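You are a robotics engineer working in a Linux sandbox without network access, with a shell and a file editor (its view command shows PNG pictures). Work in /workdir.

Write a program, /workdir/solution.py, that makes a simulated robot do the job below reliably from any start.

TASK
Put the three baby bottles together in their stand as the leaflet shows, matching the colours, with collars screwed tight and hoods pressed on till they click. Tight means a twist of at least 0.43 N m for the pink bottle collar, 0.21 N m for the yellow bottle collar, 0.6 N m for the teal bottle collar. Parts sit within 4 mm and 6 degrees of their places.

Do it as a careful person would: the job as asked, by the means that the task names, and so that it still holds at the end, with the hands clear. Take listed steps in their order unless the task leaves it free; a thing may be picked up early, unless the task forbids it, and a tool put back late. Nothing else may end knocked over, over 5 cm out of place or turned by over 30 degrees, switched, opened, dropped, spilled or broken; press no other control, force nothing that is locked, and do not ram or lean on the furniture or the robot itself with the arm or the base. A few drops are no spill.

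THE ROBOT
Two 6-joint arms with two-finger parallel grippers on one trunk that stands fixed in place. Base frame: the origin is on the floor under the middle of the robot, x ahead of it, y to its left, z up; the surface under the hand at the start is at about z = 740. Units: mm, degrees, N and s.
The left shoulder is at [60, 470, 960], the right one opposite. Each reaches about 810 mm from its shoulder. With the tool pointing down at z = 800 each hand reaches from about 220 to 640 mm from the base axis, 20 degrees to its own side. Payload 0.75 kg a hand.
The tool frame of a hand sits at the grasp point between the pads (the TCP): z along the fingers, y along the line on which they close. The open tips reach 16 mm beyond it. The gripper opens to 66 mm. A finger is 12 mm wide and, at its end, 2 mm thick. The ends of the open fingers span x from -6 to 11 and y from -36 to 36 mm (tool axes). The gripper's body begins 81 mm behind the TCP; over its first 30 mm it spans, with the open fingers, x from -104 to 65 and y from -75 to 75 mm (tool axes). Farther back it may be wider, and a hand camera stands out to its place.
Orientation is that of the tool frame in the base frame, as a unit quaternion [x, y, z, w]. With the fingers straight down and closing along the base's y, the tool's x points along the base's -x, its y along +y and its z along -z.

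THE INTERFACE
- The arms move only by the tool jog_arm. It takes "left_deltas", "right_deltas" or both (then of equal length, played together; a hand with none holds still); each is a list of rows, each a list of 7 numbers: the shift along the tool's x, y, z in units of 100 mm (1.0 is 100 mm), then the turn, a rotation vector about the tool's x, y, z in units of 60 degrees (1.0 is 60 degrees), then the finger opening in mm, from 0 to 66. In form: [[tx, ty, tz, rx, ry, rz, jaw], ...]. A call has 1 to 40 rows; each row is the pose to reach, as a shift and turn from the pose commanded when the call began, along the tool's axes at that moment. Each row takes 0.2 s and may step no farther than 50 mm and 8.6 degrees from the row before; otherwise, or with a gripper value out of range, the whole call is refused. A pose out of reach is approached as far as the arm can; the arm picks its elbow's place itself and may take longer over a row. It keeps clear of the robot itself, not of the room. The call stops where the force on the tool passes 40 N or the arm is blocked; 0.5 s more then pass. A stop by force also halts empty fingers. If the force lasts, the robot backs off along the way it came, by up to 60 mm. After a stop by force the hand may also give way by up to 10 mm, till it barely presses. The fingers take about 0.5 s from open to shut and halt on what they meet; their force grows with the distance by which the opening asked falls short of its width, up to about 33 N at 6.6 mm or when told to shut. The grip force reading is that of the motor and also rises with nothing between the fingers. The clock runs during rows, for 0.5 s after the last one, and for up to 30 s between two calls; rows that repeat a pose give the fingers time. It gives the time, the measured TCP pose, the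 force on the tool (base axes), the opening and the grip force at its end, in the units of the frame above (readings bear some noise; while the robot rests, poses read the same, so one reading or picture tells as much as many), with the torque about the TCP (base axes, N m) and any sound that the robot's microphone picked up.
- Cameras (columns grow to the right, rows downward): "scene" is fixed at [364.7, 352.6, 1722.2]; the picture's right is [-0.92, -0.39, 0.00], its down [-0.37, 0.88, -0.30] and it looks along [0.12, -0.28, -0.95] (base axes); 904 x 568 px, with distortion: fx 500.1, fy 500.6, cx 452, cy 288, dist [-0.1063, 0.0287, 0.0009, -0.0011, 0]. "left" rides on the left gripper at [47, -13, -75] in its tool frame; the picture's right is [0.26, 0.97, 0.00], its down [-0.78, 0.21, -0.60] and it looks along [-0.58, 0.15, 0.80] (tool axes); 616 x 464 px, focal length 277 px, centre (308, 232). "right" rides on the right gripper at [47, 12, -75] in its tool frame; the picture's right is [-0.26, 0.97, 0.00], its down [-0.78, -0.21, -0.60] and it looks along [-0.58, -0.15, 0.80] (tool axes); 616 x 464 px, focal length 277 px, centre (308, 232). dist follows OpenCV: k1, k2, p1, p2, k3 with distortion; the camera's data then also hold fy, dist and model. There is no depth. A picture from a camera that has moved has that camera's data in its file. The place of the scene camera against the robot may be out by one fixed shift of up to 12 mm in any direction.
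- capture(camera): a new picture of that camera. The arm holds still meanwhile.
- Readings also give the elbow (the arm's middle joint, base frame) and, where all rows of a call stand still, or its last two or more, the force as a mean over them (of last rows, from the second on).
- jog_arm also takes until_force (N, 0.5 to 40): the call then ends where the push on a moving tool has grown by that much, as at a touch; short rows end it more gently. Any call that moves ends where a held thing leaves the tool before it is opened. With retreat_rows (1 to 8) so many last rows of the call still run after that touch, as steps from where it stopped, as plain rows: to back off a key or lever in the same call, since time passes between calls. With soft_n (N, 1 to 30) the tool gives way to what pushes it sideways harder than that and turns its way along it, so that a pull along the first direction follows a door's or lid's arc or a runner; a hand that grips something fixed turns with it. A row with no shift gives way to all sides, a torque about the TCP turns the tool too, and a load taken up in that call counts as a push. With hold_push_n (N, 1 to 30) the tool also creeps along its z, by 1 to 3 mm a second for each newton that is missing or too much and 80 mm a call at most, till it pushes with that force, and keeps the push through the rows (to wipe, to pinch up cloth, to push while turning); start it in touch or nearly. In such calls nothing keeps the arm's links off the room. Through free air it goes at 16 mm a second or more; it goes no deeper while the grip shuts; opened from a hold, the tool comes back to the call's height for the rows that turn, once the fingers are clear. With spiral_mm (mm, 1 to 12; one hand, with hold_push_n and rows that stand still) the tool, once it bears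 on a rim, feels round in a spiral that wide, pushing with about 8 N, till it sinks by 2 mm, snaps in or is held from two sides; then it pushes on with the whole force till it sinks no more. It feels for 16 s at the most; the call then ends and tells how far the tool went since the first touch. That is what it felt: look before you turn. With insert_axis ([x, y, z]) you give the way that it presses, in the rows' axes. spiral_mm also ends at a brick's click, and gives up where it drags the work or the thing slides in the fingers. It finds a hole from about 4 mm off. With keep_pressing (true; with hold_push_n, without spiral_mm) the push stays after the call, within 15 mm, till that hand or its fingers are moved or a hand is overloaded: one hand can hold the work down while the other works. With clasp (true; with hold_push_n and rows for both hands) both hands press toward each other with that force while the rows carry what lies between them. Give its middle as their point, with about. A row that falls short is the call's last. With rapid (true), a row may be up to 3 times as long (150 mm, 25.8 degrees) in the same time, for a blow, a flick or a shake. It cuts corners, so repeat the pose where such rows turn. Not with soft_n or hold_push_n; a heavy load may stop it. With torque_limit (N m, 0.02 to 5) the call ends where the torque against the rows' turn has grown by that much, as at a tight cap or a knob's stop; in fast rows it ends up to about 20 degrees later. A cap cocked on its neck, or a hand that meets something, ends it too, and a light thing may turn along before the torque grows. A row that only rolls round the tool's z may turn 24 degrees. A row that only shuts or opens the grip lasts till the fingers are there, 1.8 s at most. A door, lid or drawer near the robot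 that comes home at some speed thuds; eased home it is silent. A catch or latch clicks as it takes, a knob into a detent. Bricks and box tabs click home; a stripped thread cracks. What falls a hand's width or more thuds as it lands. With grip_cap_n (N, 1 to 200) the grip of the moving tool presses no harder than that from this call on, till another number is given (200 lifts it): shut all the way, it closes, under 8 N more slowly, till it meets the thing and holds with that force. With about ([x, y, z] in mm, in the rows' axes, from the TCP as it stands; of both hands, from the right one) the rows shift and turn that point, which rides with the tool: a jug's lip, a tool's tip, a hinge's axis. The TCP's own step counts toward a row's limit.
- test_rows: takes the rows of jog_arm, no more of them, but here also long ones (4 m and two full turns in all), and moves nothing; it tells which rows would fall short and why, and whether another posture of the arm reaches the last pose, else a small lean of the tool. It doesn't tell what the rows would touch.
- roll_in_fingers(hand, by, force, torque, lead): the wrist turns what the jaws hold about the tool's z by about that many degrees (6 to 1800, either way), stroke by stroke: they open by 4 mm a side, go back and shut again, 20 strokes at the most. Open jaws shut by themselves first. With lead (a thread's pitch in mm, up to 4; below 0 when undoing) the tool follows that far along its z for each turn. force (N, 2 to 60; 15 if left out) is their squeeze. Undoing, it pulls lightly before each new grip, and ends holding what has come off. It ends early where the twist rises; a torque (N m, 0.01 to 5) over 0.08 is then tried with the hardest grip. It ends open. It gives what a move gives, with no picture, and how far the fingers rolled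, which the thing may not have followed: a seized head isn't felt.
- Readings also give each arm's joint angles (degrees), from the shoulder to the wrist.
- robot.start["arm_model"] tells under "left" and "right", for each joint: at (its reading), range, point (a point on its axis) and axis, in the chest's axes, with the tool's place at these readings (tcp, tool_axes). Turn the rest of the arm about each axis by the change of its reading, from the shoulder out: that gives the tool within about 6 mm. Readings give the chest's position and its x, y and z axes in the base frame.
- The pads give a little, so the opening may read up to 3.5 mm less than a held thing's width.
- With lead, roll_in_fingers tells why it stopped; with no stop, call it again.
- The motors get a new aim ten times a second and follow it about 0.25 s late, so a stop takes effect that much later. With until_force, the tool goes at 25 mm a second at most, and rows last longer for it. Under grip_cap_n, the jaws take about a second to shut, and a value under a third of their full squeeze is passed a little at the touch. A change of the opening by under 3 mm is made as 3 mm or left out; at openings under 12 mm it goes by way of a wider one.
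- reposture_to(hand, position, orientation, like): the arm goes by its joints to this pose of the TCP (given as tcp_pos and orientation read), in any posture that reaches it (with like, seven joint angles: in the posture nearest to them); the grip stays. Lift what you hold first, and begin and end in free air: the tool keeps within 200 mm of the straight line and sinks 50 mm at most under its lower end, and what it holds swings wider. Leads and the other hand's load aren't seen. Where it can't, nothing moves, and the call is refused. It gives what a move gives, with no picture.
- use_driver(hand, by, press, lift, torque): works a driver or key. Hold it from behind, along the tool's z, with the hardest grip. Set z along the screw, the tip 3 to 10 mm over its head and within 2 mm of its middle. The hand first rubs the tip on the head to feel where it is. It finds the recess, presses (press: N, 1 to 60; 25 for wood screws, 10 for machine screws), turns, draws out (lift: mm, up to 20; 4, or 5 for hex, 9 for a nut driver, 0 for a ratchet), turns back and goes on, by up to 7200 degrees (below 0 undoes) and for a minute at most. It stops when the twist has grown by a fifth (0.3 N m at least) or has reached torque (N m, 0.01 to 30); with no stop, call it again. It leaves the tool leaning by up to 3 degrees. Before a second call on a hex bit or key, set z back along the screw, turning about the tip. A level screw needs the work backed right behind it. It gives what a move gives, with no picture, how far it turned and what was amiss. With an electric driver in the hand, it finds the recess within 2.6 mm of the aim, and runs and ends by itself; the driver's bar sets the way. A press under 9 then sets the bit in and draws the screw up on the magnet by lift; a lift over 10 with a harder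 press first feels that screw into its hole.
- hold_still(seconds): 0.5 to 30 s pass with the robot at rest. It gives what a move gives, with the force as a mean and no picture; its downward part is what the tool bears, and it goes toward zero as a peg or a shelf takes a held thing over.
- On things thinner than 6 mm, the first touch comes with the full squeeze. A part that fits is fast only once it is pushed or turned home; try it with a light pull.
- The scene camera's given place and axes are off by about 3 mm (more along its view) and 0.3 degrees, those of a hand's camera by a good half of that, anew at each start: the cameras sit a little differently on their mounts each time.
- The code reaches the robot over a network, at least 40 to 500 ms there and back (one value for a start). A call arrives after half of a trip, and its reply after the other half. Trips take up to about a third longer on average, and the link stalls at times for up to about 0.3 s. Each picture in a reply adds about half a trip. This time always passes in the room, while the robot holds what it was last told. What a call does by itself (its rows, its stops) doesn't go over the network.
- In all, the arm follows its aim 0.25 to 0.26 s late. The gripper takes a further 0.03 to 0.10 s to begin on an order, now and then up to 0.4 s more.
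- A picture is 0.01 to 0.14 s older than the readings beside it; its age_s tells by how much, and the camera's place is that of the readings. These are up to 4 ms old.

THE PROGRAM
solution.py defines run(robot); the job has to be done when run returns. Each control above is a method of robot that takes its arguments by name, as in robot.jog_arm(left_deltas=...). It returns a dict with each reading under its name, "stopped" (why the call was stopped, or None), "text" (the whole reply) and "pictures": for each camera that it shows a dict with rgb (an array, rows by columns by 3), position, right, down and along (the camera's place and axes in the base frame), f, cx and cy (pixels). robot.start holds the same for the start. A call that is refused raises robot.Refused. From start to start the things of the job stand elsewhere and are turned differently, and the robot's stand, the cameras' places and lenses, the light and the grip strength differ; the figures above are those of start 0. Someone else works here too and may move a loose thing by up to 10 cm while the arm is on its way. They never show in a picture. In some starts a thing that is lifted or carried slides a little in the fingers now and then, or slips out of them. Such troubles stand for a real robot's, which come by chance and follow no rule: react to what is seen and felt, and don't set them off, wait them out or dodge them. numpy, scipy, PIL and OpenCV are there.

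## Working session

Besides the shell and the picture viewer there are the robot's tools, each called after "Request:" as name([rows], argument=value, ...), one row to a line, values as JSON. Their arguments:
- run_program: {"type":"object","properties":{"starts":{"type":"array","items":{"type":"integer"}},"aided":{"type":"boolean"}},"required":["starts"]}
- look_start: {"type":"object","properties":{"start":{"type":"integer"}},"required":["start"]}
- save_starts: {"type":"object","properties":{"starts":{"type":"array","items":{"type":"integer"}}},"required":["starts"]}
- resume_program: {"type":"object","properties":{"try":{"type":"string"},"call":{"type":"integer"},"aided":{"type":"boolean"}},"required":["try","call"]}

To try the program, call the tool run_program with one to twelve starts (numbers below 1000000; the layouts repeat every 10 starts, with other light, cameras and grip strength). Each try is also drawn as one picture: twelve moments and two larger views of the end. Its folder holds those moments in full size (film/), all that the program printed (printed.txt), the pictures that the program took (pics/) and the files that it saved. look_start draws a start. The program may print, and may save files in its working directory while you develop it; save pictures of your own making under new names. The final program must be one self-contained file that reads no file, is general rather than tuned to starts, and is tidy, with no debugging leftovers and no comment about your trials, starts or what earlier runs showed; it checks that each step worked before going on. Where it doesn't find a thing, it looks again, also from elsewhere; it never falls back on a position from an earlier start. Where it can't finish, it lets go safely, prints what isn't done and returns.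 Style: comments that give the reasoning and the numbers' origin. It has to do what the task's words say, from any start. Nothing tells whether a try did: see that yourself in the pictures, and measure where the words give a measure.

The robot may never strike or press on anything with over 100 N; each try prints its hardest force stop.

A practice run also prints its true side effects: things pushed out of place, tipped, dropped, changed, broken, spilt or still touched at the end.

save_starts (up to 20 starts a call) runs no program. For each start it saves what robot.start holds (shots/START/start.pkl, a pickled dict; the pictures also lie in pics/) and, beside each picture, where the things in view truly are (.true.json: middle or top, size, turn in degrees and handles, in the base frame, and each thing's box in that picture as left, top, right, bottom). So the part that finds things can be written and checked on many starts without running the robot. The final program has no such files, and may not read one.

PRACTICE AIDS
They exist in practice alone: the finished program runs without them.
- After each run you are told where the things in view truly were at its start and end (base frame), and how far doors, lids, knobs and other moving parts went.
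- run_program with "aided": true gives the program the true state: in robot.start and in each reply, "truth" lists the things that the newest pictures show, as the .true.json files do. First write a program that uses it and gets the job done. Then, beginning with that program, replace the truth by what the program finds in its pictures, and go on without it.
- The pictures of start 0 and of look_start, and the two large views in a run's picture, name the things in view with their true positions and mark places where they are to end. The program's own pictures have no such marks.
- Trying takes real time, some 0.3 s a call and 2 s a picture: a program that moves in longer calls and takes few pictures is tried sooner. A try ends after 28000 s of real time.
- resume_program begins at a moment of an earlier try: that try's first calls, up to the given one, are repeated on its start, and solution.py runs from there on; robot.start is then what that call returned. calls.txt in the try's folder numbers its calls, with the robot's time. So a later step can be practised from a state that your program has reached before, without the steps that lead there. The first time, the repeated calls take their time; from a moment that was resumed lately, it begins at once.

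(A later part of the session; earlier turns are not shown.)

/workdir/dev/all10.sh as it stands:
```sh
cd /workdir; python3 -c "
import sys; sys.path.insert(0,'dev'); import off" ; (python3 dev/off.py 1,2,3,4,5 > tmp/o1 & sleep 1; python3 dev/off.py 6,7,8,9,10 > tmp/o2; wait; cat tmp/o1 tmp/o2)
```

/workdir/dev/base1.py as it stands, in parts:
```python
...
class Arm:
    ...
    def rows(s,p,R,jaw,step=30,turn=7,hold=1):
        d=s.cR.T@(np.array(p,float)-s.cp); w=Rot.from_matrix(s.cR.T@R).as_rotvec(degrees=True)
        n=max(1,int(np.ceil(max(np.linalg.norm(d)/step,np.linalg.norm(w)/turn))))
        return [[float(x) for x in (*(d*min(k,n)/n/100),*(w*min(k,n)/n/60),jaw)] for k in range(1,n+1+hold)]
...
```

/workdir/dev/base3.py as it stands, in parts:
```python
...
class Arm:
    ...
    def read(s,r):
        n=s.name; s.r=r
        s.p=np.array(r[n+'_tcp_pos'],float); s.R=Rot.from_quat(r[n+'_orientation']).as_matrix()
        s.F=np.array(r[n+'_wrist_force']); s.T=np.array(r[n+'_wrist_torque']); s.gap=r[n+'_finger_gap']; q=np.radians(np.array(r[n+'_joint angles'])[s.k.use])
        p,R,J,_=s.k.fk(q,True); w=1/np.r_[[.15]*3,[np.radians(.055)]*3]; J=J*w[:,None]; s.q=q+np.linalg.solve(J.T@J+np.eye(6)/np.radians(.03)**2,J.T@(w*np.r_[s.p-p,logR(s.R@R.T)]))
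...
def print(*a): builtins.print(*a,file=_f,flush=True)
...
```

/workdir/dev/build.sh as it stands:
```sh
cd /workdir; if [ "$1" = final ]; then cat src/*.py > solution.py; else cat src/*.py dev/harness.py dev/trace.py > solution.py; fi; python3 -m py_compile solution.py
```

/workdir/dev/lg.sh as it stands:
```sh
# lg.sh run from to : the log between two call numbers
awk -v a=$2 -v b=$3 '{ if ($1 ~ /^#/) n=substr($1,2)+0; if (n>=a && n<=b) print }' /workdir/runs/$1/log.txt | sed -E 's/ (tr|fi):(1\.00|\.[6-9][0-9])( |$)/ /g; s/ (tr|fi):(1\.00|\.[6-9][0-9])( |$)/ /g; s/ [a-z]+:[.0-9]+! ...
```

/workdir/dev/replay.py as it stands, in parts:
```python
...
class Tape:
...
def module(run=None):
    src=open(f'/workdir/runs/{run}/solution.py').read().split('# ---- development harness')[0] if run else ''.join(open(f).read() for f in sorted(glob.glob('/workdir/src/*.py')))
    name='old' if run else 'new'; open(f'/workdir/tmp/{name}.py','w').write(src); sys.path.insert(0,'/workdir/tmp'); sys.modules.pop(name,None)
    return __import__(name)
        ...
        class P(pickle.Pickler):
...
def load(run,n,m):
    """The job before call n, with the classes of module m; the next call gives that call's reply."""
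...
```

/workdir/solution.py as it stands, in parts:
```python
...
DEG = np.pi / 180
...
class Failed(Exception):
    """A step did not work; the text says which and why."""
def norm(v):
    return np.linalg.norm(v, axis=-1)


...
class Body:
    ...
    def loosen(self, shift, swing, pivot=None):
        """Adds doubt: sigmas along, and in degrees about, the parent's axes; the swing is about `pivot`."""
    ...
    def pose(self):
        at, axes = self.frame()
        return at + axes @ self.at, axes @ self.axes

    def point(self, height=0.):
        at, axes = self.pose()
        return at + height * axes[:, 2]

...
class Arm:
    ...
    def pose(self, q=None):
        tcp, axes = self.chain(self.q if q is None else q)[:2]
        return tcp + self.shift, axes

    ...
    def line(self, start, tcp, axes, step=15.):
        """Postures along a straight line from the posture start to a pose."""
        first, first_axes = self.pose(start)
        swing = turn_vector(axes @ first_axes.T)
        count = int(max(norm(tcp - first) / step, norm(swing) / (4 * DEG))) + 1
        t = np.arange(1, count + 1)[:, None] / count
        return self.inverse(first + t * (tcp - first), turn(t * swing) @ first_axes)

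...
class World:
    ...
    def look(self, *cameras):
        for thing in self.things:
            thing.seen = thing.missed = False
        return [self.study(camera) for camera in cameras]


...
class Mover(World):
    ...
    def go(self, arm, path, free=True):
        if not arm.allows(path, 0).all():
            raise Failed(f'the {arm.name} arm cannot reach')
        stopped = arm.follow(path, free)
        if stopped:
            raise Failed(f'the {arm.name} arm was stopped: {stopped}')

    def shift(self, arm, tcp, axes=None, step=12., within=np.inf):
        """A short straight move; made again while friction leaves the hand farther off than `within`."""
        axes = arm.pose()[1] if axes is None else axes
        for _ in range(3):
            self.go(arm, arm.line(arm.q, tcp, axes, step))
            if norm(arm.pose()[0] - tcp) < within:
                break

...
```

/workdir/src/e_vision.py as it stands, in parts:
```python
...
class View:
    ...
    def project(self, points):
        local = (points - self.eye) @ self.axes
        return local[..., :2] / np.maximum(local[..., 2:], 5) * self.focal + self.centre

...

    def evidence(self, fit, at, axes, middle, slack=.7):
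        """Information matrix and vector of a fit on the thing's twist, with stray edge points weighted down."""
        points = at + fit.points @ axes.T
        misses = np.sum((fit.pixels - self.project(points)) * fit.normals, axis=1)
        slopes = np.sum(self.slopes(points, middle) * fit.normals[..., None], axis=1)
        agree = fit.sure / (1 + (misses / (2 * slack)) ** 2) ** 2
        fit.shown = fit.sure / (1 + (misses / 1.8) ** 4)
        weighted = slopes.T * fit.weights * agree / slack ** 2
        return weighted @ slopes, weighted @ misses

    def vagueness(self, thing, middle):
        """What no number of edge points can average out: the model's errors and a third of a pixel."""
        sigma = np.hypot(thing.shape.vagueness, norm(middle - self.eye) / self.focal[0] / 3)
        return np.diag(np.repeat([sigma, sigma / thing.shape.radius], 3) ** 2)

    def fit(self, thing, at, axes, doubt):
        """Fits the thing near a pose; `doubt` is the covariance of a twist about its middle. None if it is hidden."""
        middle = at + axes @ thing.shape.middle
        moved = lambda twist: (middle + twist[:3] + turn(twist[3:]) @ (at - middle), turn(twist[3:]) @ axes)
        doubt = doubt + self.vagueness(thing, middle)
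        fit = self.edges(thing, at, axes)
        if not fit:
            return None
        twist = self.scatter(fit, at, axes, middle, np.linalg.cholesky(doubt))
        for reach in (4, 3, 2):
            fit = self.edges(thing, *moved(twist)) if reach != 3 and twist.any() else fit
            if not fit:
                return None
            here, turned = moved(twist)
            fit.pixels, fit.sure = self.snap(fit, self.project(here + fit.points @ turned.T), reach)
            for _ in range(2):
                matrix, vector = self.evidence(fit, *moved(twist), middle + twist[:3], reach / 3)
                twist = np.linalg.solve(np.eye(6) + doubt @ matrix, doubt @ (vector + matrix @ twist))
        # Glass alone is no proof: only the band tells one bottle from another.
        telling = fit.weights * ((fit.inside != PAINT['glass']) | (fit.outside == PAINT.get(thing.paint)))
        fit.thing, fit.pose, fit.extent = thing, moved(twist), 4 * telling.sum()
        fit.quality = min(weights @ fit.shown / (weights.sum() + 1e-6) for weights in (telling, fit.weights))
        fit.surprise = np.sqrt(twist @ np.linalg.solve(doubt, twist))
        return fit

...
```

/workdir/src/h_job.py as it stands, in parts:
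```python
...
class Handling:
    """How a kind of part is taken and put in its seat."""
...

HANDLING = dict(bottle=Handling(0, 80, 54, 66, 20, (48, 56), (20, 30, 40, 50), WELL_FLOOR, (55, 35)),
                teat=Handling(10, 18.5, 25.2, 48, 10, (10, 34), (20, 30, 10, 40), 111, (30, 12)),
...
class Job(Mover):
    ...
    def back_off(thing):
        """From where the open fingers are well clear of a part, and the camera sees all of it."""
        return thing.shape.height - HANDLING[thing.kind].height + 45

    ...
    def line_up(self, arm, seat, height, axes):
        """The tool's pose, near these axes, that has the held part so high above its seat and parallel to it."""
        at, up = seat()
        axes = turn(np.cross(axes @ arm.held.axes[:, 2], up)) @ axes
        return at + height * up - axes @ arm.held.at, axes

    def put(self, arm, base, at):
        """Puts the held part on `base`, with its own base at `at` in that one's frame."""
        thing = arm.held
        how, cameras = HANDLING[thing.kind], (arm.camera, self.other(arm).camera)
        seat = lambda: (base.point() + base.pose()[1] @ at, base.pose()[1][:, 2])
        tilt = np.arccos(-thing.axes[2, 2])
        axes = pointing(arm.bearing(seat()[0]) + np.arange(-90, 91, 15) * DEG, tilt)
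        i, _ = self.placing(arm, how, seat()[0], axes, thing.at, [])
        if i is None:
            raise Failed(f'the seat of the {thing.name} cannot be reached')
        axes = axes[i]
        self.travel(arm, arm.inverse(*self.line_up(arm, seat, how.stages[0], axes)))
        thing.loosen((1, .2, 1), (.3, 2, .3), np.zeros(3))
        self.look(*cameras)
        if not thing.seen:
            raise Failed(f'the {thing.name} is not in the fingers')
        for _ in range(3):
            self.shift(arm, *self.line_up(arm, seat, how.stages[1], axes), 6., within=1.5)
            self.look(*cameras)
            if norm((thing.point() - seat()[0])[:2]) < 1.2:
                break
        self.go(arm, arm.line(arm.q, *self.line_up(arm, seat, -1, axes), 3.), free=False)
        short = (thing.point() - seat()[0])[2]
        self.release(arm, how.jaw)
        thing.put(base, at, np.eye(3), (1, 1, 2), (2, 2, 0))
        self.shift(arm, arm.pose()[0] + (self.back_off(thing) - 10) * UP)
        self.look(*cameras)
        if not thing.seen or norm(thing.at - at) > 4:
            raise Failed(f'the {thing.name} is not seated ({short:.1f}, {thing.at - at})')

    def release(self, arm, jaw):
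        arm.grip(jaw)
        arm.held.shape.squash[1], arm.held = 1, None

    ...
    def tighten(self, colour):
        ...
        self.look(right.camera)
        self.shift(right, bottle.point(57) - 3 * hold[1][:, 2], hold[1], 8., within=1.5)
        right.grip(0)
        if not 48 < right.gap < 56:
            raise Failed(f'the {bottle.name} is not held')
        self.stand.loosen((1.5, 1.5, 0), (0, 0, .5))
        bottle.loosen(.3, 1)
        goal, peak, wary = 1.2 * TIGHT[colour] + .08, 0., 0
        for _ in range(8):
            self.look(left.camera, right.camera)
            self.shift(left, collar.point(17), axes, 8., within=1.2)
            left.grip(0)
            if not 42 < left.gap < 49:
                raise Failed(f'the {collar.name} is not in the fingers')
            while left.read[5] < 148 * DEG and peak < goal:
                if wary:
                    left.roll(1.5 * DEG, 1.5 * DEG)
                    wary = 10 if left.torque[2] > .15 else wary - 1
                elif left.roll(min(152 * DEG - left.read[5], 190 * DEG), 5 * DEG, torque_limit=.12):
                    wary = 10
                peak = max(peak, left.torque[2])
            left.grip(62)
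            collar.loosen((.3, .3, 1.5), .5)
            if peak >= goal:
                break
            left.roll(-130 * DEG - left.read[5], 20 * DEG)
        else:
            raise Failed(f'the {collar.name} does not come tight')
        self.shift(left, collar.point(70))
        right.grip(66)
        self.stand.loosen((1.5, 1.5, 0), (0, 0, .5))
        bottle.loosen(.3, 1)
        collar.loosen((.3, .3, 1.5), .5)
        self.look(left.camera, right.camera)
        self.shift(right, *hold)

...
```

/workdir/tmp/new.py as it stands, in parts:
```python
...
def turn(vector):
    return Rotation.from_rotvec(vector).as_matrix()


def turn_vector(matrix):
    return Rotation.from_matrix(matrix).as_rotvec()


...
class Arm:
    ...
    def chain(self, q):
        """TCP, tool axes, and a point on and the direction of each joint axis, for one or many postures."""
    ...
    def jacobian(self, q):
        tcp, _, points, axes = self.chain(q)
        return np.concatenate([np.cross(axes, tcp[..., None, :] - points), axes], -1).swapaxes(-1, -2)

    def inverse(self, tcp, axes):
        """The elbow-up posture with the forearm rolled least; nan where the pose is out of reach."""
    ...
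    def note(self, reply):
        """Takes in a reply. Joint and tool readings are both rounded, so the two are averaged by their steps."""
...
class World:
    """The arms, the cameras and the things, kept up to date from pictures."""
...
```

```bash
cd /workdir && python3 - <<'E'
p='src/e_vision.py'; s=open(p).read()
a=s.index("    def evidence("); b=s.index("    def vagueness(")
s=s[:a]+'''    def misses(self, fit, at, axes):
        return np.sum((fit.pixels - self.project(at + fit.points @ axes.T)) * fit.normals, axis=1)

    def evidence(self, fit, at, axes, middle):
        """Information matrix and vector of a fit on the thing's twist about `middle`."""
        slopes = np.sum(self.slopes(at + fit.points @ axes.T, middle) * fit.normals[..., None], axis=1)
        weighted = slopes.T * fit.trust
        return weighted @ slopes, weighted @ self.misses(fit, at, axes)

'''+s[b:]
s=s.replace("""                matrix, vector = self.evidence(fit, *moved(twist), middle + twist[:3], reach / 3)
""","""                # An edge point is good to a third of the reach; those that stray farther are weighted down.
                misses, slack = self.misses(fit, *moved(twist)), reach / 3
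                fit.trust = fit.weights * fit.sure / (slack + misses ** 2 / (4 * slack)) ** 2
                matrix, vector = self.evidence(fit, *moved(twist), middle + twist[:3])
""")
s=s.replace("""        fit.quality = min(weights @ fit.shown / (weights.sum() + 1e-6) for weights in (telling, fit.weights))
""","""        shown = fit.sure / (1 + (misses / 1.8) ** 4)
        fit.quality = min(weights @ shown / (weights.sum() + 1e-6) for weights in (telling, fit.weights))
""")
open(p,'w').write(s)
p='src/h_job.py'; s=open(p).read()
s=s.replace("Handling(0, 80, 54, 66, 20,","Handling(0, 80, 54, 66, 30,").replace("WELL_FLOOR, (55, 35))","WELL_FLOOR, (55, 35, 26))")
a=s.index("        for _ in range(3):\n            self.shift(arm, *self.line_up(arm, seat, how.stages[1]"); b=s.index("    def release(")
s=s[:a]+'''        for _ in range(8):
            self.shift(arm, *self.line_up(arm, seat, how.stages[1], axes), 6., within=2.5)
            self.look(*cameras)
            if norm((thing.point() - seat()[0])[:2]) > 2:
                continue
            if len(how.stages) == 2:
                break
            self.go(arm, arm.line(arm.q, *self.line_up(arm, seat, how.stages[2], axes), 2.), free=False)
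            thing.loosen((.5, .1, .5), (.2, 1.5, .2), np.zeros(3))
            self.look(*cameras)
            if (thing.point() - seat()[0])[2] < how.stages[2] + 2:
                break
        else:
            raise Failed(f'the {thing.name} does not go in')
        self.go(arm, arm.line(arm.q, *self.line_up(arm, seat, 0, axes), 3.), free=False)
        self.release(arm, how.jaw)
        thing.put(base, at, np.eye(3), (1, 1, 2), (2, 2, 0))
        self.shift(arm, arm.pose()[0] - self.back_off(thing) * arm.pose()[1][:, 2])
        self.look(*cameras)
        if not thing.seen or norm(thing.at - at) > 4 or thing.axes[2, 2] < np.cos(6 * DEG):
            raise Failed(f'the {thing.name} is not seated')

'''+s[b:]
open(p,'w').write(s)
E
sh dev/all10.sh 2>&1 | cut -c1-200; sh dev/build.sh; echo "TIGHT['yellow']=.75" >> solution.py
```

```text
shift [-0.8 -3.4] 0.00 missing [] tr0.1 tr0.6 st0.7 pc0.7 yc0.2 tc0.6 ph1.0 yh0.4 th0.2 pb0.7 yb0.4 tb0.4 te0.4 te0.9 te0.5
shift [-0.1  2.7] 0.10 missing [] tr0.8 tr0.3 st0.7 pc0.8 yc0.7 tc0.3 ph0.8 yh0.6 th0.8 pb0.5 yb0.7 tb0.6 te0.9 te0.7 te0.2
shift [-4.6 -7.8] 0.30 missing ['teal bottle'] tr0.5 tr0.4 st0.5 pc0.4 yc0.2 tc0.7 ph0.7 yh0.6 th0.6 pb0.4 yb0.2 te0.4 te0.5 te0.2
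shift [-4.4  0.1] 0.11 missing [] tr0.9 tr1.1 st0.4 pc1.2 yc0.5 tc1.1 ph0.7 yh0.3 th0.8 pb1.0 yb0.7 tb0.5 te0.2 te0.7 te0.8
shift [-4.4 -2.3] -0.05 missing [] tr0.6 tr0.2 st0.2 pc0.1 yc0.8 tc0.8 ph0.5 yh0.8 th0.9 pb0.5 yb0.7 tb0.9 te0.9 te0.9 te0.2
shift [-0.  -7.6] 0.21 missing [] tr0.1 tr1.8 st0.4 pc0.3 yc0.3 tc0.2 ph1.3 yh0.7 th0.4 pb0.6 yb1.0 tb0.7 te0.9 te0.3 te1.0
shift [-0.7  4.4] 0.01 missing [] tr1.5 tr0.9 st0.1 pc0.6 yc0.9 tc0.9 ph1.1 yh0.8 th0.8 pb0.7 yb0.2 tb0.5 te0.8 te0.7 te0.6
shift [-4.2 -4.5] 0.13 missing [] tr0.8 tr1.2 st0.3 pc0.6 yc0.7 tc0.4 ph0.4 yh0.5 th0.6 pb0.2 yb0.3 tb1.0 te1.1 te0.5 te0.6
shift [ 4.2 -6.1] 0.37 missing [] tr0.7 tr0.8 st0.3 pc0.6 yc0.2 tc0.4 ph0.8 yh0.8 th0.3 pb0.3 yb0.5 tb0.8 te0.7 te0.2 te0.4
shift [ 2.  -0.4] 0.24 missing [] tr0.5 tr0.8 st0.5 pc0.6 yc0.6 tc0.2 ph1.0 yh0.1 th1.0 pb0.7 yb0.7 tb0.8 te0.7 te0.5 te0.2
```

Request:
run_program(starts=[0,1], aided=true)

```text
start 0: the program ran to its end; ended at 310 s after 178 calls; force stops 0; side effects: none; picture: runs/017_start0/film.png
truly, at the start (base frame, mm): wooden bottle stand middle [478.0, 73.0, 758.0], turned -101.0 degrees; pink baby bottle middle [553.0, 382.0, 804.0], turned -97.0 degrees; bottle teat middle [458.0, 309.0, 766.0], turned -97.0 degrees; yellow baby bottle middle [637.0, 372.0, 804.0], turned -72.0 degrees; bottle teat middle [543.0, 299.0, 766.0], turned -97.0 degrees; teal baby bottle middle [468.0, 392.0, 804.0], turned -47.0 degrees; bottle teat middle [627.0, 289.0, 766.0], turned -97.0 degrees; pink bottle collar middle [605.0, -228.0, 755.0], turned -110.0 degrees; pink bottle hood middle [418.0, -244.0, 766.0], turned -110.0 degrees; yellow bottle collar middle [445.0, -169.0, 755.0], turned -110.0 degrees; yellow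 bottle hood middle [497.0, -274.0, 766.0], turned -110.0 degrees; teal bottle collar middle [525.0, -199.0, 755.0], turned -110.0 degrees; teal bottle hood middle [577.0, -303.0, 766.0], turned -110.0 degrees; drying tray middle [548.0, 342.0, 747.0], turned -97.0 degrees; drying tray middle [511.0, -236.0, 747.0], turned -110.0 degrees
truly, at the end (base frame, mm): wooden bottle stand middle [346.0, 89.0, 758.0], turned -11.0 degrees; pink baby bottle middle [260.0, 106.0, 805.0], turned -148.0 degrees; bottle teat middle [431.0, 73.0, 878.0], turned -152.0 degrees; yellow baby bottle middle [345.0, 89.0, 805.0], turned -119.0 degrees; bottle teat middle [346.0, 88.0, 878.0], turned -130.0 degrees; teal baby bottle middle [432.0, 73.0, 805.0], turned -81.0 degrees; bottle teat middle [259.0, 105.0, 878.0], turned -138.0 degrees; pink bottle collar middle [258.0, 103.0, 874.0], turned -58.0 degrees; pink bottle hood middle [418.0, -244.0, 766.0], turned -110.0 degrees; yellow bottle collar middle [445.0, -169.0, 755.0], turned -110.0 degrees; yellow bottle hood middle [497.0, -274.0, 766.0], turned -110.0 degrees; teal bottle collar middle [525.0, -199.0, 755.0], turned -110.0 degrees; teal bottle hood middle [577.0, -303.0, 766.0], turned -110.0 degrees; drying tray middle [548.0, 342.0, 747.0], turned -97.0 degrees
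Not done: the pink collar is not seated

start 1: the program ran to its end; ended at 148 s after 77 calls; force stops 0; side effects: none; picture: runs/017_start1/film.png
truly, at the start (base frame, mm): wooden bottle stand middle [504.0, 103.0, 758.0], turned -75.0 degrees; pink baby bottle middle [676.0, 413.0, 804.0], turned -104.0 degrees; bottle teat middle [574.0, 351.0, 766.0], turned -104.0 degrees; yellow baby bottle middle [759.0, 393.0, 804.0], turned -79.0 degrees; bottle teat middle [657.0, 331.0, 766.0], turned -104.0 degrees; teal baby bottle middle [594.0, 433.0, 804.0], turned -54.0 degrees; bottle teat middle [739.0, 311.0, 766.0], turned -104.0 degrees; pink bottle collar middle [518.0, -113.0, 755.0], turned -101.0 degrees; pink bottle hood middle [337.0, -160.0, 766.0], turned -101.0 degrees; yellow bottle collar middle [351.0, -82.0, 755.0], turned -101.0 degrees; yellow bottle hood middle [420.0, -176.0, 766.0], turned -101.0 degrees; teal bottle collar middle [435.0, -97.0, 755.0], turned -101.0 degrees; teal bottle hood middle [504.0, -192.0, 766.0], turned -101.0 degrees; drying tray middle [667.0, 374.0, 747.0], turned -104.0 degrees; drying tray middle [427.0, -137.0, 747.0], turned -101.0 degrees
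truly, at the end (base frame, mm): wooden bottle stand middle [348.0, 92.0, 758.0], turned -11.0 degrees; pink baby bottle middle [248.0, 121.0, 820.0], turned -158.0 degrees; bottle teat middle [574.0, 351.0, 766.0], turned -104.0 degrees; yellow baby bottle middle [759.0, 393.0, 804.0], turned -79.0 degrees; bottle teat middle [657.0, 331.0, 766.0], turned -104.0 degrees; teal baby bottle middle [436.0, 76.0, 805.0], turned -96.0 degrees; bottle teat middle [739.0, 311.0, 766.0], turned -104.0 degrees; pink bottle collar middle [518.0, -113.0, 755.0], turned -101.0 degrees; pink bottle hood middle [337.0, -160.0, 766.0], turned -101.0 degrees; yellow bottle collar middle [351.0, -82.0, 755.0], turned -101.0 degrees; yellow bottle hood middle [420.0, -176.0, 766.0], turned -101.0 degrees; teal bottle collar middle [435.0, -97.0, 755.0], turned -101.0 degrees; teal bottle hood middle [504.0, -192.0, 766.0], turned -101.0 degrees; drying tray middle [427.0, -137.0, 747.0], turned -101.0 degrees
Not done: the pink bottle is not seated
```

```bash
cd /workdir && sh dev/lg.sh 017_start1 38 77 170 | grep -v -A0 'xx' | sed -E 's/ (te|pc|yc|tc|ph|yh|th):[.0-9]+//g; s/ [0-9.]+s / /'; sh dev/lg.sh 017_start0 163 178 200 | sed -E 's/ (te|yc|tc|ph|yh|th):[.0-9]+//g; s/ [0-9.]+s / /'
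```

```text
#38 L t=93 n=6 (597.8,428.2,857.8) q6=2 F(0,1,-4) T(-0.07,-0.19,-0.01) gap 51.7 
== put left stand teal bottle #38
#39 L t=98 n=22 (439.7,69.9,880.0) q6=2 F(2,-1,3) T(0.12,0.15,0.02) gap 51.7 
#40 look left tb:.62(-1.6,-3.0,0.7) st:1.00(-0.8,-2.6,-0.1) 
#41 look right st:.93(-0.7,-2.6,-0.1) tb:.85(-1.4,-3.0,0.7) yb:.94
#42 L t=101 n=5 (434.9,73.4,854.5) q6=2 F(1,-2,3) T(0.16,0.06,-0.02) gap 51.7 
#43 L t=102 n=3 (435.5,70.4,859.9) q6=2 F(0,0,-6) T(-0.11,-0.16,-0.03) gap 51.7 
#44 look left tb:.64(-1.6,-2.9,-0.3) st:.99(-0.7,-2.6,-0.1) 
#45 look right st:.92(-0.7,-2.6,-0.1) tb:.86(-2.4,-2.9,-0.2)
#46 L t=105 n=6 (436.0,70.5,853.7) q6=3 F(1,-1,3) T(0.21,0.12,0.00) gap 51.7 
#47 look left tb:.66(-2.0,-2.2,0.6) st:1.00(-0.7,-2.6,-0.2) 
#48 look right st:.92(-0.7,-2.6,-0.1) tb:.84(-1.9,-2.3,0.6)
#49 L t=108 n=11 (436.3,71.8,827.1) q6=3 F(-2,2,4) T(0.22,0.28,0.03) gap 51.7 
#50 L t=110 n=3 (437.4,71.8,826.9) q6=3 F(-2,2,2) T(0.04,0.02,0.01) gap 65.8 cap200 
#51 L t=112 n=8 (417.1,94.1,904.0) q6=2 F(5,-8,-2) T(-0.14,-0.13,-0.03) gap 65.8 
#52 look left tb:.92(-1.0,-3.4,-2.9)<1.7/0> st:.74(-0.7,-2.6,-0.2)
#53 look right st:.90(-0.7,-2.6,-0.2) tb:.93(-1.2,-3.0,-1.8) yb:.92 pb:.95
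== take left pink bottle pink bottle #53
#54 L t=117 n=17 (652.4,407.7,902.6) q6=2 F(-12,1,-1) T(-0.06,-0.18,-0.07) gap 65.8 
#55 look left pb:.88(-0.7,-3.2,0.0) yb:.83
#56 L t=120 n=7 (670.9,412.5,840.0) q6=2 F(-7,-0,2) T(0.03,0.19,0.00) gap 65.8 
#57 look left pb:.78(-0.7,-3.2,0.1) yb:.78
#58 L t=121 n=4 (678.7,408.2,825.8) q6=2 F(-11,1,2) T(-0.03,0.20,0.03) gap 65.8 
#59 L t=122 n=2 (676.5,410.5,820.3) q6=2 F(14,-2,-3) T(-0.02,0.16,0.05) gap 65.8 
#60 L t=124 n=3 (679.5,408.8,828.7) q6=2 F(5,-0,-4) T(0.02,0.00,0.00) gap 65.8 
#61 L t=125 n=3 (679.5,408.9,828.8) q6=2 F(3,1,-1) T(0.02,-0.08,-0.05) gap 52.0 cap30 
#62 L t=127 n=6 (679.8,409.7,860.5) q6=2 F(1,0,-5) T(-0.08,-0.21,-0.04) gap 52.0 
== put left stand pink bottle #62
#63 L t=134 n=33 (262.1,103.1,887.8) q6=1 F(-0,-2,2) T(0.21,0.08,0.04) gap 52.0 
#64 look left pb:.68(-2.0,-1.7,0.7)<1.5/2> st:.72(-0.7,-2.6,-0.2)
#65 look right st:.95(-0.7,-2.6,-0.2) pb:.87(-1.0,-2.6,1.4)<1.7/2> tb:.91 tr:.98(238.3,508.1,-0.7) yb:.91
#66 L t=137 n=5 (260.6,104.4,861.5) q6=3 F(0,-0,3) T(0.13,0.05,-0.03) gap 52.0 
#67 L t=138 n=2 (263.7,101.5,864.0) q6=4 F(-3,5,-0) T(-0.02,-0.06,-0.01) gap 52.0 
#68 look left st:.76(-0.7,-2.6,-0.2) pb:.71(-1.9,-2.0,0.4)
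#69 look right st:.95(-0.7,-2.6,-0.2) pb:.89(-1.9,-2.0,0.4) tb:.91 tr:.98(238.3,508.1,-0.7) yb:.90
#70 L t=140 n=6 (264.0,102.4,856.4) q6=3 F(0,-0,4) T(0.18,0.15,0.03) gap 52.0 
#71 look left pb:.75(-1.3,-1.8,-0.6) st:.74(-0.7,-2.6,-0.2)
#72 look right st:.96(-0.7,-2.6,-0.2) pb:.89(-1.3,-1.8,-0.6) tb:.92 tr:.98(238.3,508.1,-0.8) yb:.90
#73 L t=144 n=10 (270.5,91.9,858.3) q6=3 F(-3,6,31) T(0.40,0.06,0.11) gap 51.7 
#74 L t=145 n=3 (264.6,101.2,832.3) q6=3 F(-0,-1,4) T(-0.05,0.06,0.05) gap 66.0 cap200 
#75 L t=148 n=8 (251.4,128.8,910.3) q6=3 F(2,-5,-2) T(-0.16,-0.10,-0.04) gap 65.8 
#76 look left st:.78(-0.7,-2.5,-0.2) pb:.00!194/1(12.9,-15.3,-15.2)<0.0/25> tb:.92
#77 look right st:.89(-0.7,-2.5,-0.2) pb:.00!132/1(12.9,-15.3,-15.2)<0.0/25> tb:.91 tr:.98(238.3,508.1,-0.8) yb:.92
!! FAILED put the pink bottle is not seated
#163 R t=287 n=4 (604.9,-229.1,765.2) q6=3 F(-9,-4,3) T(-0.12,0.20,-0.03) gap 65.9 
#164 R t=289 n=3 (606.4,-228.2,765.9) q6=3 F(-4,-2,2) T(-0.05,0.18,0.00) gap 45.6 cap15 
#165 R t=291 n=6 (606.8,-226.9,796.9) q6=3 F(3,2,-4) T(0.12,-0.16,0.01) gap 45.6 
== put right pink bottle pink collar #165
#166 R t=297 n=28 (259.9,106.4,930.3) q6=2 F(0,2,4) T(-0.20,0.07,-0.03) gap 45.4 
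#167 look right pc:.83(0.8,0.1,0.3) st:.69(0.8,0.6,-0.1) yb:.75 tb:.90(0.4,1.3,-1.1)
#168 look left st:1.00(0.9,0.6,-0.1) pc:.89(0.9,0.2,0.2) yb:.94 tb:.93 tr:.93(-35.8,-579.3,-0.8)(0.5,1.3,-1.1)
#169 R t=301 n=8 (260.3,105.1,890.7) q6=1 F(-1,-0,2) T(-0.14,-0.04,-0.03) gap 45.4 
#170 R t=302 n=2 (261.2,105.7,891.3) q6=1 F(1,5,-3) T(-0.08,-0.09,-0.01) gap 45.4 
#171 R t=303 n=2 (262.6,105.8,894.3) q6=1 F(-1,-2,-4) T(0.19,-0.03,0.03) gap 45.4 
#172 look right pc:.86(0.8,0.5,-0.5) st:.63(0.9,0.6,-0.2) yb:.77 pb:.73(0.5,1.1,-1.2) tb:.94 
#173 look left st:.99(0.9,0.6,-0.2) pc:.94(0.9,0.6,-0.5) yb:.94 tb:.92(0.5,1.1,-1.2)
#174 R t=306 n=7 (259.6,108.4,887.5) q6=0 F(1,1,6) T(-0.31,0.03,0.00) gap 45.6 
#175 R t=308 n=3 (259.2,108.1,882.6) q6=1 F(0,1,3) T(0.04,0.03,0.00) gap 64.5 cap200 
#176 R t=309 n=6 (252.5,84.7,932.2) q6=0 F(3,12,-2) T(0.20,-0.04,-0.04) gap 64.5 
#177 look right st:.84(0.9,0.6,-0.2) pc:.67(2.0,1.4,-0.8)<7.6/22> tb:.88 yb:.85 pb:.78(0.4,1.0,-1.1)
#178 look left st:.98(0.9,0.6,-0.2) pc:.67(1.9,1.2,-0.7)<10.6/22> yb:.94 tb:.92 tr:.91(-35.8,-579.3,-0.8)(0.4,1.0,-1.1)
!! FAILED put the pink collar is not seated
```

```bash
cd /workdir && export OMP_NUM_THREADS=1 && cat > tmp/t.py <<'E'
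import sys; sys.path.insert(0,'/workdir/dev')
from replay import *
m=module(); D=np.pi/180
from scipy.spatial.transform import Rotation as R
def series(run,name):
    tape=Tape(run); w=m.World(tape); a=getattr(w,name); p,ax=a.chain(a.read)[:2]; out=[]
    for n,(nm,k,r) in enumerate(tape.calls):
        if nm!='jog_arm': continue
        a.note(r); rows=k.get(name+'_deltas')
        if rows:
            row=np.array(rows[-1]); p=p+ax@row[:3]*100; ax=ax@m.turn(row[3:6]*60*D)
        tau=a.jacobian(a.read).T@np.r_[a.force,a.torque*1000]/1000
        out.append((n+1,len(rows) if rows else 0,a.read.copy(),a.inverse(p,ax),tau,a.jacobian(a.read),a.chain(a.read)[0]-p,m.turn_vector(a.chain(a.read)[1]@ax.T)))
    return out
if __name__=='__main__':
    S=series('017_start0','left')
    for n,k,q,c,tau,J,e,er in S[8:50]: print(n,k,'lag',(q-c)/D,'tau',tau)
E
python3 tmp/t.py | sed 's/  */ /g'
```

```text
15 0 lag [ 0.62 0.66 -0.15 -0.83 -0.35 0.85] tau [-0.13 -0.1 -2.11 -0.03 -1.36 0.02]
17 0 lag [ 0.62 0.66 -0.15 -0.83 -0.35 0.85] tau [-0.17 -0.2 -2.08 -0.08 -1.36 0.02]
18 20 lag [ 0.06 -0.45 0.12 0.05 0.46 -0.08] tau [ 0.04 0.48 2.71 -0.01 1.96 -0.01]
20 7 lag [-0.08 -0.66 -0.41 0.03 0.22 0.07] tau [-0.07 -1.09 -0.74 0.01 -0.03 -0.01]
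21 2 lag [ 0. 1.8 0.53 0.13 -0.06 -0.27] tau [ 0.4 2.37 1.18 0.08 -0.12 -0.02]
22 2 lag [-0.18 2.14 -0.06 0.36 0.41 -0.03] tau [-0.13 2.24 1.36 0.01 0.07 0.03]
23 3 lag [-0.15 2.12 -0.09 0.33 0.48 -0.04] tau [-0.19 -0.32 -0.65 0.01 -0.39 -0. ]
24 24 lag [ 0.01 1.95 -0.35 0.41 0.14 0.76] tau [ 0.04 -1.69 -3.71 0.26 -1.78 0.21]
25 24 lag [ 0.21 2.11 -0.57 0.66 0.08 0.61] tau [ 0.01 -1.67 -3.98 0.22 -2.09 0.21]
26 3 lag [ 0.21 2.1 -0.56 0.66 -0.12 0.71] tau [-0.14 -0.07 -0.32 0.01 -0.31 0.04]
27 6 lag [ 0.18 1.81 0.29 0.48 0.21 -0.1 ] tau [-0.14 2.29 1.34 -0.04 -0.09 -0. ]
28 11 lag [-0.32 1.18 -0.41 0.47 0.2 -0.61] tau [ 0.1 0.07 -2.24 -0.04 -1.35 -0.05]
31 0 lag [-0.32 1.18 -0.41 0.47 0.2 -0.61] tau [-0.41 0.44 -1.61 -0.23 -1.11 -0.07]
32 12 lag [-0.02 -0.94 -0.26 -0.68 0.36 0.76] tau [-0.14 -1.39 -1.42 0. -0.27 0.03]
34 7 lag [ 0.06 -0.72 0.52 -0.59 0.26 0.47] tau [ 0.57 0.5 2.21 0.04 1.22 -0.06]
36 5 lag [ 0.02 -0.71 0.29 -0.57 0.52 0.47] tau [0.23 0.31 2.13 0.11 1.23 0.07]
37 2 lag [-0.28 -0.61 -0.52 -0.81 0.38 0.48] tau [-0.03 -0.91 -1.13 -0.03 -0.34 -0.01]
38 3 lag [-0.21 -0.61 -0.52 -1.02 0.4 0.99] tau [-0.45 -1.58 -1.11 -0.05 -0.45 0.03]
39 6 lag [-0.03 1.5 0.41 -0.97 0.06 0.61] tau [-0.09 2.4 1.68 -0.05 0.25 -0.04]
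40 18 lag [ 0.14 -0.41 0.2 0.04 0.37 -0.03] tau [-0.06 0.49 1.82 -0.06 1.11 -0.01]
43 4 lag [ 0.03 -0.43 -0.55 0.77 0.54 -0.18] tau [ 0.3 -1.23 -1.18 0.14 -0.33 0.04]
44 2 lag [-0.29 2.07 -0.23 0.71 0.24 -0.33] tau [-0.23 1.52 -0.6 -0. -0.95 0.03]
45 2 lag [-0.16 1.83 0.35 0.16 -0.02 -0.38] tau [-0.29 1.39 -0.16 -0.11 -0.52 -0.04]
48 7 lag [-0.01 -0.45 -0.53 0.67 0.41 -0.21] tau [ 0.28 -1.72 -1.54 0.14 -0.44 0.04]
51 11 lag [-0.2 -0.54 -0.48 0.59 0.42 -0.12] tau [-0.83 -1.79 -1.72 -0.11 -0.54 0.07]
52 3 lag [-0.2 -0.54 -0.48 0.58 0.42 -0.41] tau [ 0.29 -0.86 -0.76 0.08 -0.2 0.03]
53 8 lag [-0.1 1.99 -0.73 0.44 0.36 -0.33] tau [-0.04 -0.12 -2.54 -0.08 -1.67 -0.03]
56 14 lag [-0.05 1.51 -0.35 -0.61 0.27 0.42] tau [-0.17 0.17 -2.69 -0.04 -1.65 0.01]
58 7 lag [ 0.02 -0.58 0.5 -0.32 0.35 -0.07] tau [ 0.62 0.41 2.79 0.1 1.71 -0.02]
60 5 lag [-0.27 -0.53 0.23 -0.23 0.68 0.12] tau [-0.45 0.03 2.25 0. 1.46 0.09]
61 2 lag [-0.13 0.22 -0.63 -0.95 0.73 0.84] tau [ 0.15 -0.81 -1.56 -0.04 -0.62 -0.06]
62 3 lag [-0.06 0.22 -0.53 -0.83 0.43 0.55] tau [-0.39 -2.81 -2.21 -0.17 -0.59 -0.07]
63 6 lag [-0.03 1.89 0.43 -0.65 0.02 0.41] tau [-0.46 2.29 1.61 -0.04 0.29 0.06]
64 21 lag [-0. 1.27 -0.2 0.78 0.22 -0.47] tau [-0.09 0.73 -2.02 -0.05 -1.25 -0.04]
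67 5 lag [ 0.01 -0.76 -0.29 1.22 0.24 -0.63] tau [ 0.27 -1.17 -1.31 0.04 -0.34 -0.04]
70 6 lag [-0.23 -0.86 -0.38 1.26 0.45 -1.04] tau [-0.34 -2.84 -1.35 -0.02 0.11 0.02]
73 11 lag [ 0.12 -0.75 -0.51 0.66 0.69 -0.56] tau [ 0.37 -1.58 -0.89 0.03 -0.02 -0.03]
74 3 lag [ 0.13 -0.74 -0.52 0.52 0.69 -0.59] tau [-0.09 -0.02 0.49 0.01 0.18 0.02]
75 8 lag [ 0.14 1.27 -0.32 0.64 0.41 -0.59] tau [ 0.21 0.47 -1.58 0.12 -1.19 0.03]
78 20 lag [-0.12 -0.33 0.25 -0.39 0.29 0.2 ] tau [-0.16 0.93 3. -0.01 1.84 0.02]
80 6 lag [-0.09 -0.42 0.45 -0.5 0.44 0.01] tau [-0.05 0.79 2.93 -0.07 2.06 -0.02]
82 4 lag [ 0.07 -0.35 0.19 -0.44 0.86 -0.12] tau [-0.16 1.06 3.12 -0.14 2.1 -0.07]
```

```bash
cd /workdir && export OMP_NUM_THREADS=1 && cat > dev/lag.py <<'E'
import sys; sys.path.insert(0,'/workdir/dev')
from replay import *
m=module(); D=np.pi/180
def series(run,name):
    tape=Tape(run); w=m.World(tape); a=getattr(w,name); p,ax=a.chain(a.read)[:2]; out=[]; c=a.read.copy()
    for n,(nm,k,r) in enumerate(tape.calls):
        if nm!='jog_arm': continue
        before=a.read.copy(); a.note(r); rows=k.get(name+'_deltas')
        if not rows: continue
        rows=np.array(rows); P=p+rows[:,:3]@ax.T*100; A=ax@m.turn(rows[:,3:6]*60*D); p,ax=P[-1],A[-1]
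        C=np.vstack([c,a.inverse(P,A)]); c=C[-1]
        if r['stopped']: p,ax=a.chain(a.read)[:2]; c=a.read.copy(); continue
        out.append(dict(n=n+1,before=before,q=a.read.copy(),C=C,J=a.jacobian(a.read),F=a.force,gap=a.gap,grip='grip_cap_n' in k))
    return out
if __name__=='__main__':
  for run in sys.argv[1:]:
   for name in ('left','right'):
    S=series(run,name)
    print(run,name,len(S))
    if len(S)<20: continue
    for j in range(6):
        txt=f' J{j+1}'
        for sg in (1,-1):
            X=[];Y=[]
            for d in S:
                dc=np.diff(d['C'][:,j]); 
                # monotonic run at the end
                k=len(dc)-1; tot=0
                while k>=0 and dc[k]*sg>-1e-5: tot+=dc[k]*sg; k-=1
                if tot>[.6,3,1.3,2,1,1.5][j]*D and (d['q']-d['before'])[j]*sg>.3*D and abs(d['F'][2])<6.5 and not 10<d['gap']<16:
                    X.append([1,d['J'][2,1]/1000+.45,dc[-2]*sg/D if len(dc)>1 else 0]); Y.append((d['q'][j]-d['C'][-1,j])/D)
            X,Y=np.array(X),np.array(Y)
            if len(Y)>5:
                b=np.linalg.lstsq(X,Y,rcond=None)[0]; txt+=f' | {sg:+d} n={len(Y)} mean {Y.mean():.2f} sd {Y.std():.2f} fit {b} res {(Y-X@b).std():.2f}'
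        print(txt)
E
python3 dev/lag.py 017_start0 015_start0 017_start1 | sed 's/  */ /g'
```

```text
017_start0 left 87
 J1 | +1 n=16 mean -0.07 sd 0.26 fit [-0.06 1.5 -1.13] res 0.17
 J2 | +1 n=25 mean -0.64 sd 0.16 fit [-0.69 -1.74 -0.02] res 0.11 | -1 n=20 mean 1.44 sd 0.50 fit [ 1.53 -4.82 0.01] res 0.16
 J3 | +1 n=24 mean -0.34 sd 0.19 fit [-0.36 1.27 -0. ] res 0.15 | -1 n=23 mean 0.39 sd 0.18 fit [ 0.43 0.5 -0.03] res 0.17
 J4 | -1 n=7 mean 0.25 sd 0.72 fit [ 0.3 -3.91 0.7 ] res 0.48
 J5 | +1 n=18 mean 0.12 sd 0.26 fit [ 0.09 -1.42 0.03] res 0.21 | -1 n=37 mean 0.41 sd 0.24 fit [ 0.36 -1.41 0.04] res 0.22
 J6 | +1 n=10 mean -0.23 sd 0.63 fit [-0.32 3.3 -0.68] res 0.44
017_start0 right 19
015_start0 left 66
 J1 | +1 n=9 mean 0.02 sd 0.31 fit [-0.05 1.99 0. ] res 0.21
 J2 | +1 n=20 mean -0.56 sd 0.18 fit [-0.63 -2.13 -0.03] res 0.13 | -1 n=16 mean 1.50 sd 0.50 fit [ 1.47 -4.54 0.1 ] res 0.16
 J3 | +1 n=17 mean -0.33 sd 0.21 fit [-0.37 1.84 0.07] res 0.14 | -1 n=25 mean 0.39 sd 0.22 fit [0.52 2.51 0.02] res 0.14
 J4
 J5 | +1 n=14 mean 0.06 sd 0.24 fit [ 0.04 -1.42 -0.01] res 0.19 | -1 n=26 mean 0.32 sd 0.23 fit [ 0.27 -2.3 -0.05] res 0.19
 J6 | +1 n=8 mean 0.03 sd 0.60 fit [-0.23 4.11 0.33] res 0.46
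015_start0 right 7
017_start1 left 41
 J1 | +1 n=7 mean -0.09 sd 0.29 fit [-0.11 1.71 -1.54] res 0.16
 J2 | +1 n=8 mean -0.50 sd 0.26 fit [-0.69 -3.43 -0.18] res 0.19 | -1 n=9 mean 1.26 sd 0.57 fit [ 1.41 -4.84 0.09] res 0.23
 J3 | +1 n=15 mean -0.22 sd 0.21 fit [-0.23 1.21 0.01] res 0.17 | -1 n=14 mean 0.29 sd 0.27 fit [0.47 2.56 0.13] res 0.20
 J4
 J5 | +1 n=7 mean -0.29 sd 0.32 fit [-0.27 -2.39 -0.1 ] res 0.12 | -1 n=16 mean 0.28 sd 0.31 fit [ 0.25 -1.36 0. ] res 0.29
 J6 | +1 n=7 mean -0.35 sd 0.68 fit [-0.47 4.24 -1.51] res 0.30
017_start1 right 6
```

```bash
cd /workdir && cat > dev/tr.py <<'E'
import pickle,sys
st,calls=pickle.load(open(f'/workdir/runs/{sys.argv[1]}/calls.pkl','rb')); last=None
for n in range(int(sys.argv[2]),int(sys.argv[3])+1):
    nm,k,r=calls[n-1]
    s=[([int(x) for x in t['centre']],t['tilt'],[int(x) for x in t['foot_top_z']],int(t['yaw'])) for key in sys.argv[4:] for t in r['truth'] if key in t['name']]
    if s!=last: print(n,nm[:3],*s)
    last=s
E
python3 dev/tr.py 017_start1 66 76 "pink baby" stand; python3 dev/tr.py 017_start1 43 50 "teal baby"; python3 dev/tr.py 017_start0 169 178 "pink bottle collar" "pink baby";  sh dev/lg.sh 017_start0 43 150 | grep -E "^(==|#[0-9]+ L)" | awk '/== put/{p=1} /== take/{p=0} p' | cut -d' ' -f1,3-5,7,10 | paste - - - | cut -c1-200
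```

```text
66 jog ([260, 110, 837], 1, [777, 896], -159) ([348, 92, 758], 0, [740, 776], -11)
67 jog ([263, 107, 839], 1, [780, 899], -159) ([348, 92, 758], 0, [740, 776], -11)
70 jog ([263, 108, 832], 1, [772, 891], -159) ([348, 92, 758], 0, [740, 776], -11)
73 jog ([269, 99, 835], 10, [772, 898], -161) ([348, 92, 758], 0, [740, 776], -11)
74 jog ([247, 119, 819], 24, [750, 888], -157) ([348, 92, 758], 0, [740, 776], -11)
75 jog ([248, 121, 820], 25, [750, 889], -158) ([348, 92, 758], 0, [740, 776], -11)
43 jog ([434, 76, 838], 0, [779, 898], -96)
44 cap ([434, 76, 839], 0, [780, 898], -96)
45 cap ([435, 76, 839], 0, [780, 898], -96)
46 jog ([435, 75, 832], 1, [773, 892], -96)
49 jog ([435, 77, 805], 1, [746, 865], -96)
50 jog ([436, 76, 805], 0, [746, 864], -96)
169 jog ([259, 106, 881], 1, [870, 892], -64) ([260, 106, 805], 0, [746, 864], -148)
170 jog ([260, 106, 881], 1, [871, 892], -64) ([260, 106, 805], 0, [746, 864], -148)
171 jog ([262, 106, 885], 1, [874, 895], -64) ([260, 106, 805], 0, [746, 864], -148)
174 jog ([258, 109, 877], 2, [866, 888], -63) ([260, 107, 805], 1, [746, 865], -148)
175 jog ([258, 103, 874], 22, [852, 896], -58) ([260, 106, 805], 0, [746, 864], -148)
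== left stand pink #63	#64 t=134 n=21 (264.6,103.5,881.6) F(4,-8,-3) 52.7	#67 t=137 n=5 (262.1,102.6,862.2) F(1,-1,3) 52.7
#70 t=140 n=6 (262.8,103.1,853.6) F(-2,1,8) 52.7	#73 t=143 n=11 (262.3,103.0,827.2) F(1,1,4) 52.7	#74 t=146 n=3 (262.2,102.9,827.2) F(-1,1,0) 65.7
#75 t=148 n=8 (247.6,128.8,905.4) F(4,-5,-3) 65.7	== left stand yellow #84	#85 t=168 n=28 (349.4,84.3,886.8) F(0,-1,3) 52.3
#88 t=170 n=5 (349.7,86.4,863.6) F(0,-2,2) 52.3	#91 t=173 n=6 (349.8,85.2,855.3) F(1,-1,3) 52.3	#94 t=177 n=11 (356.1,77.2,855.7) F(-4,5,25) 52.1
#95 t=179 n=3 (350.4,84.3,828.8) F(1,-1,3) 65.9	#96 t=181 n=8 (330.9,107.5,906.4) F(5,-6,-2) 65.9	== right #98
== left yellow bottle #107	#108 t=203 n=17 (347.0,89.7,916.1) F(1,-1,3) 18.3	#111 t=205 n=5 (345.1,90.1,894.5) F(-1,1,1) 18.3
#112 t=206 n=2 (347.0,89.1,897.4) F(-2,2,-3) 18.3	#115 t=209 n=5 (347.0,88.6,886.6) F(0,-2,4) 18.3	#116 t=211 n=3 (346.3,88.7,886.2) F(1,-0,1) 48.3
#117 t=213 n=7 (334.8,108.4,951.2) F(-1,-0,-5) 48.3	== left pink bottle #126	#127 t=233 n=24 (261.3,103.6,917.8) F(0,-2,3) 18.5
#130 t=236 n=5 (260.7,107.5,896.2) F(-0,-0,3) 18.5	#131 t=237 n=2 (262.3,105.8,898.4) F(-4,4,-0) 18.5	#134 t=240 n=6 (262.2,105.5,886.9) F(1,-1,5) 18.5
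#135 t=242 n=3 (262.1,105.3,886.7) F(-0,0,-0) 48.3	#136 t=244 n=7 (252.7,126.9,952.8) F(0,0,-6) 48.3	== left teal bottle #145
#146 t=263 n=16 (433.2,70.3,913.6) F(2,-1,2) 18.1	#149 t=265 n=4 (432.7,72.4,897.1) F(1,-2,2) 18.1	#150 t=266 n=2 (435.4,72.2,899.2) F(2,-2,-2) 18.1
```

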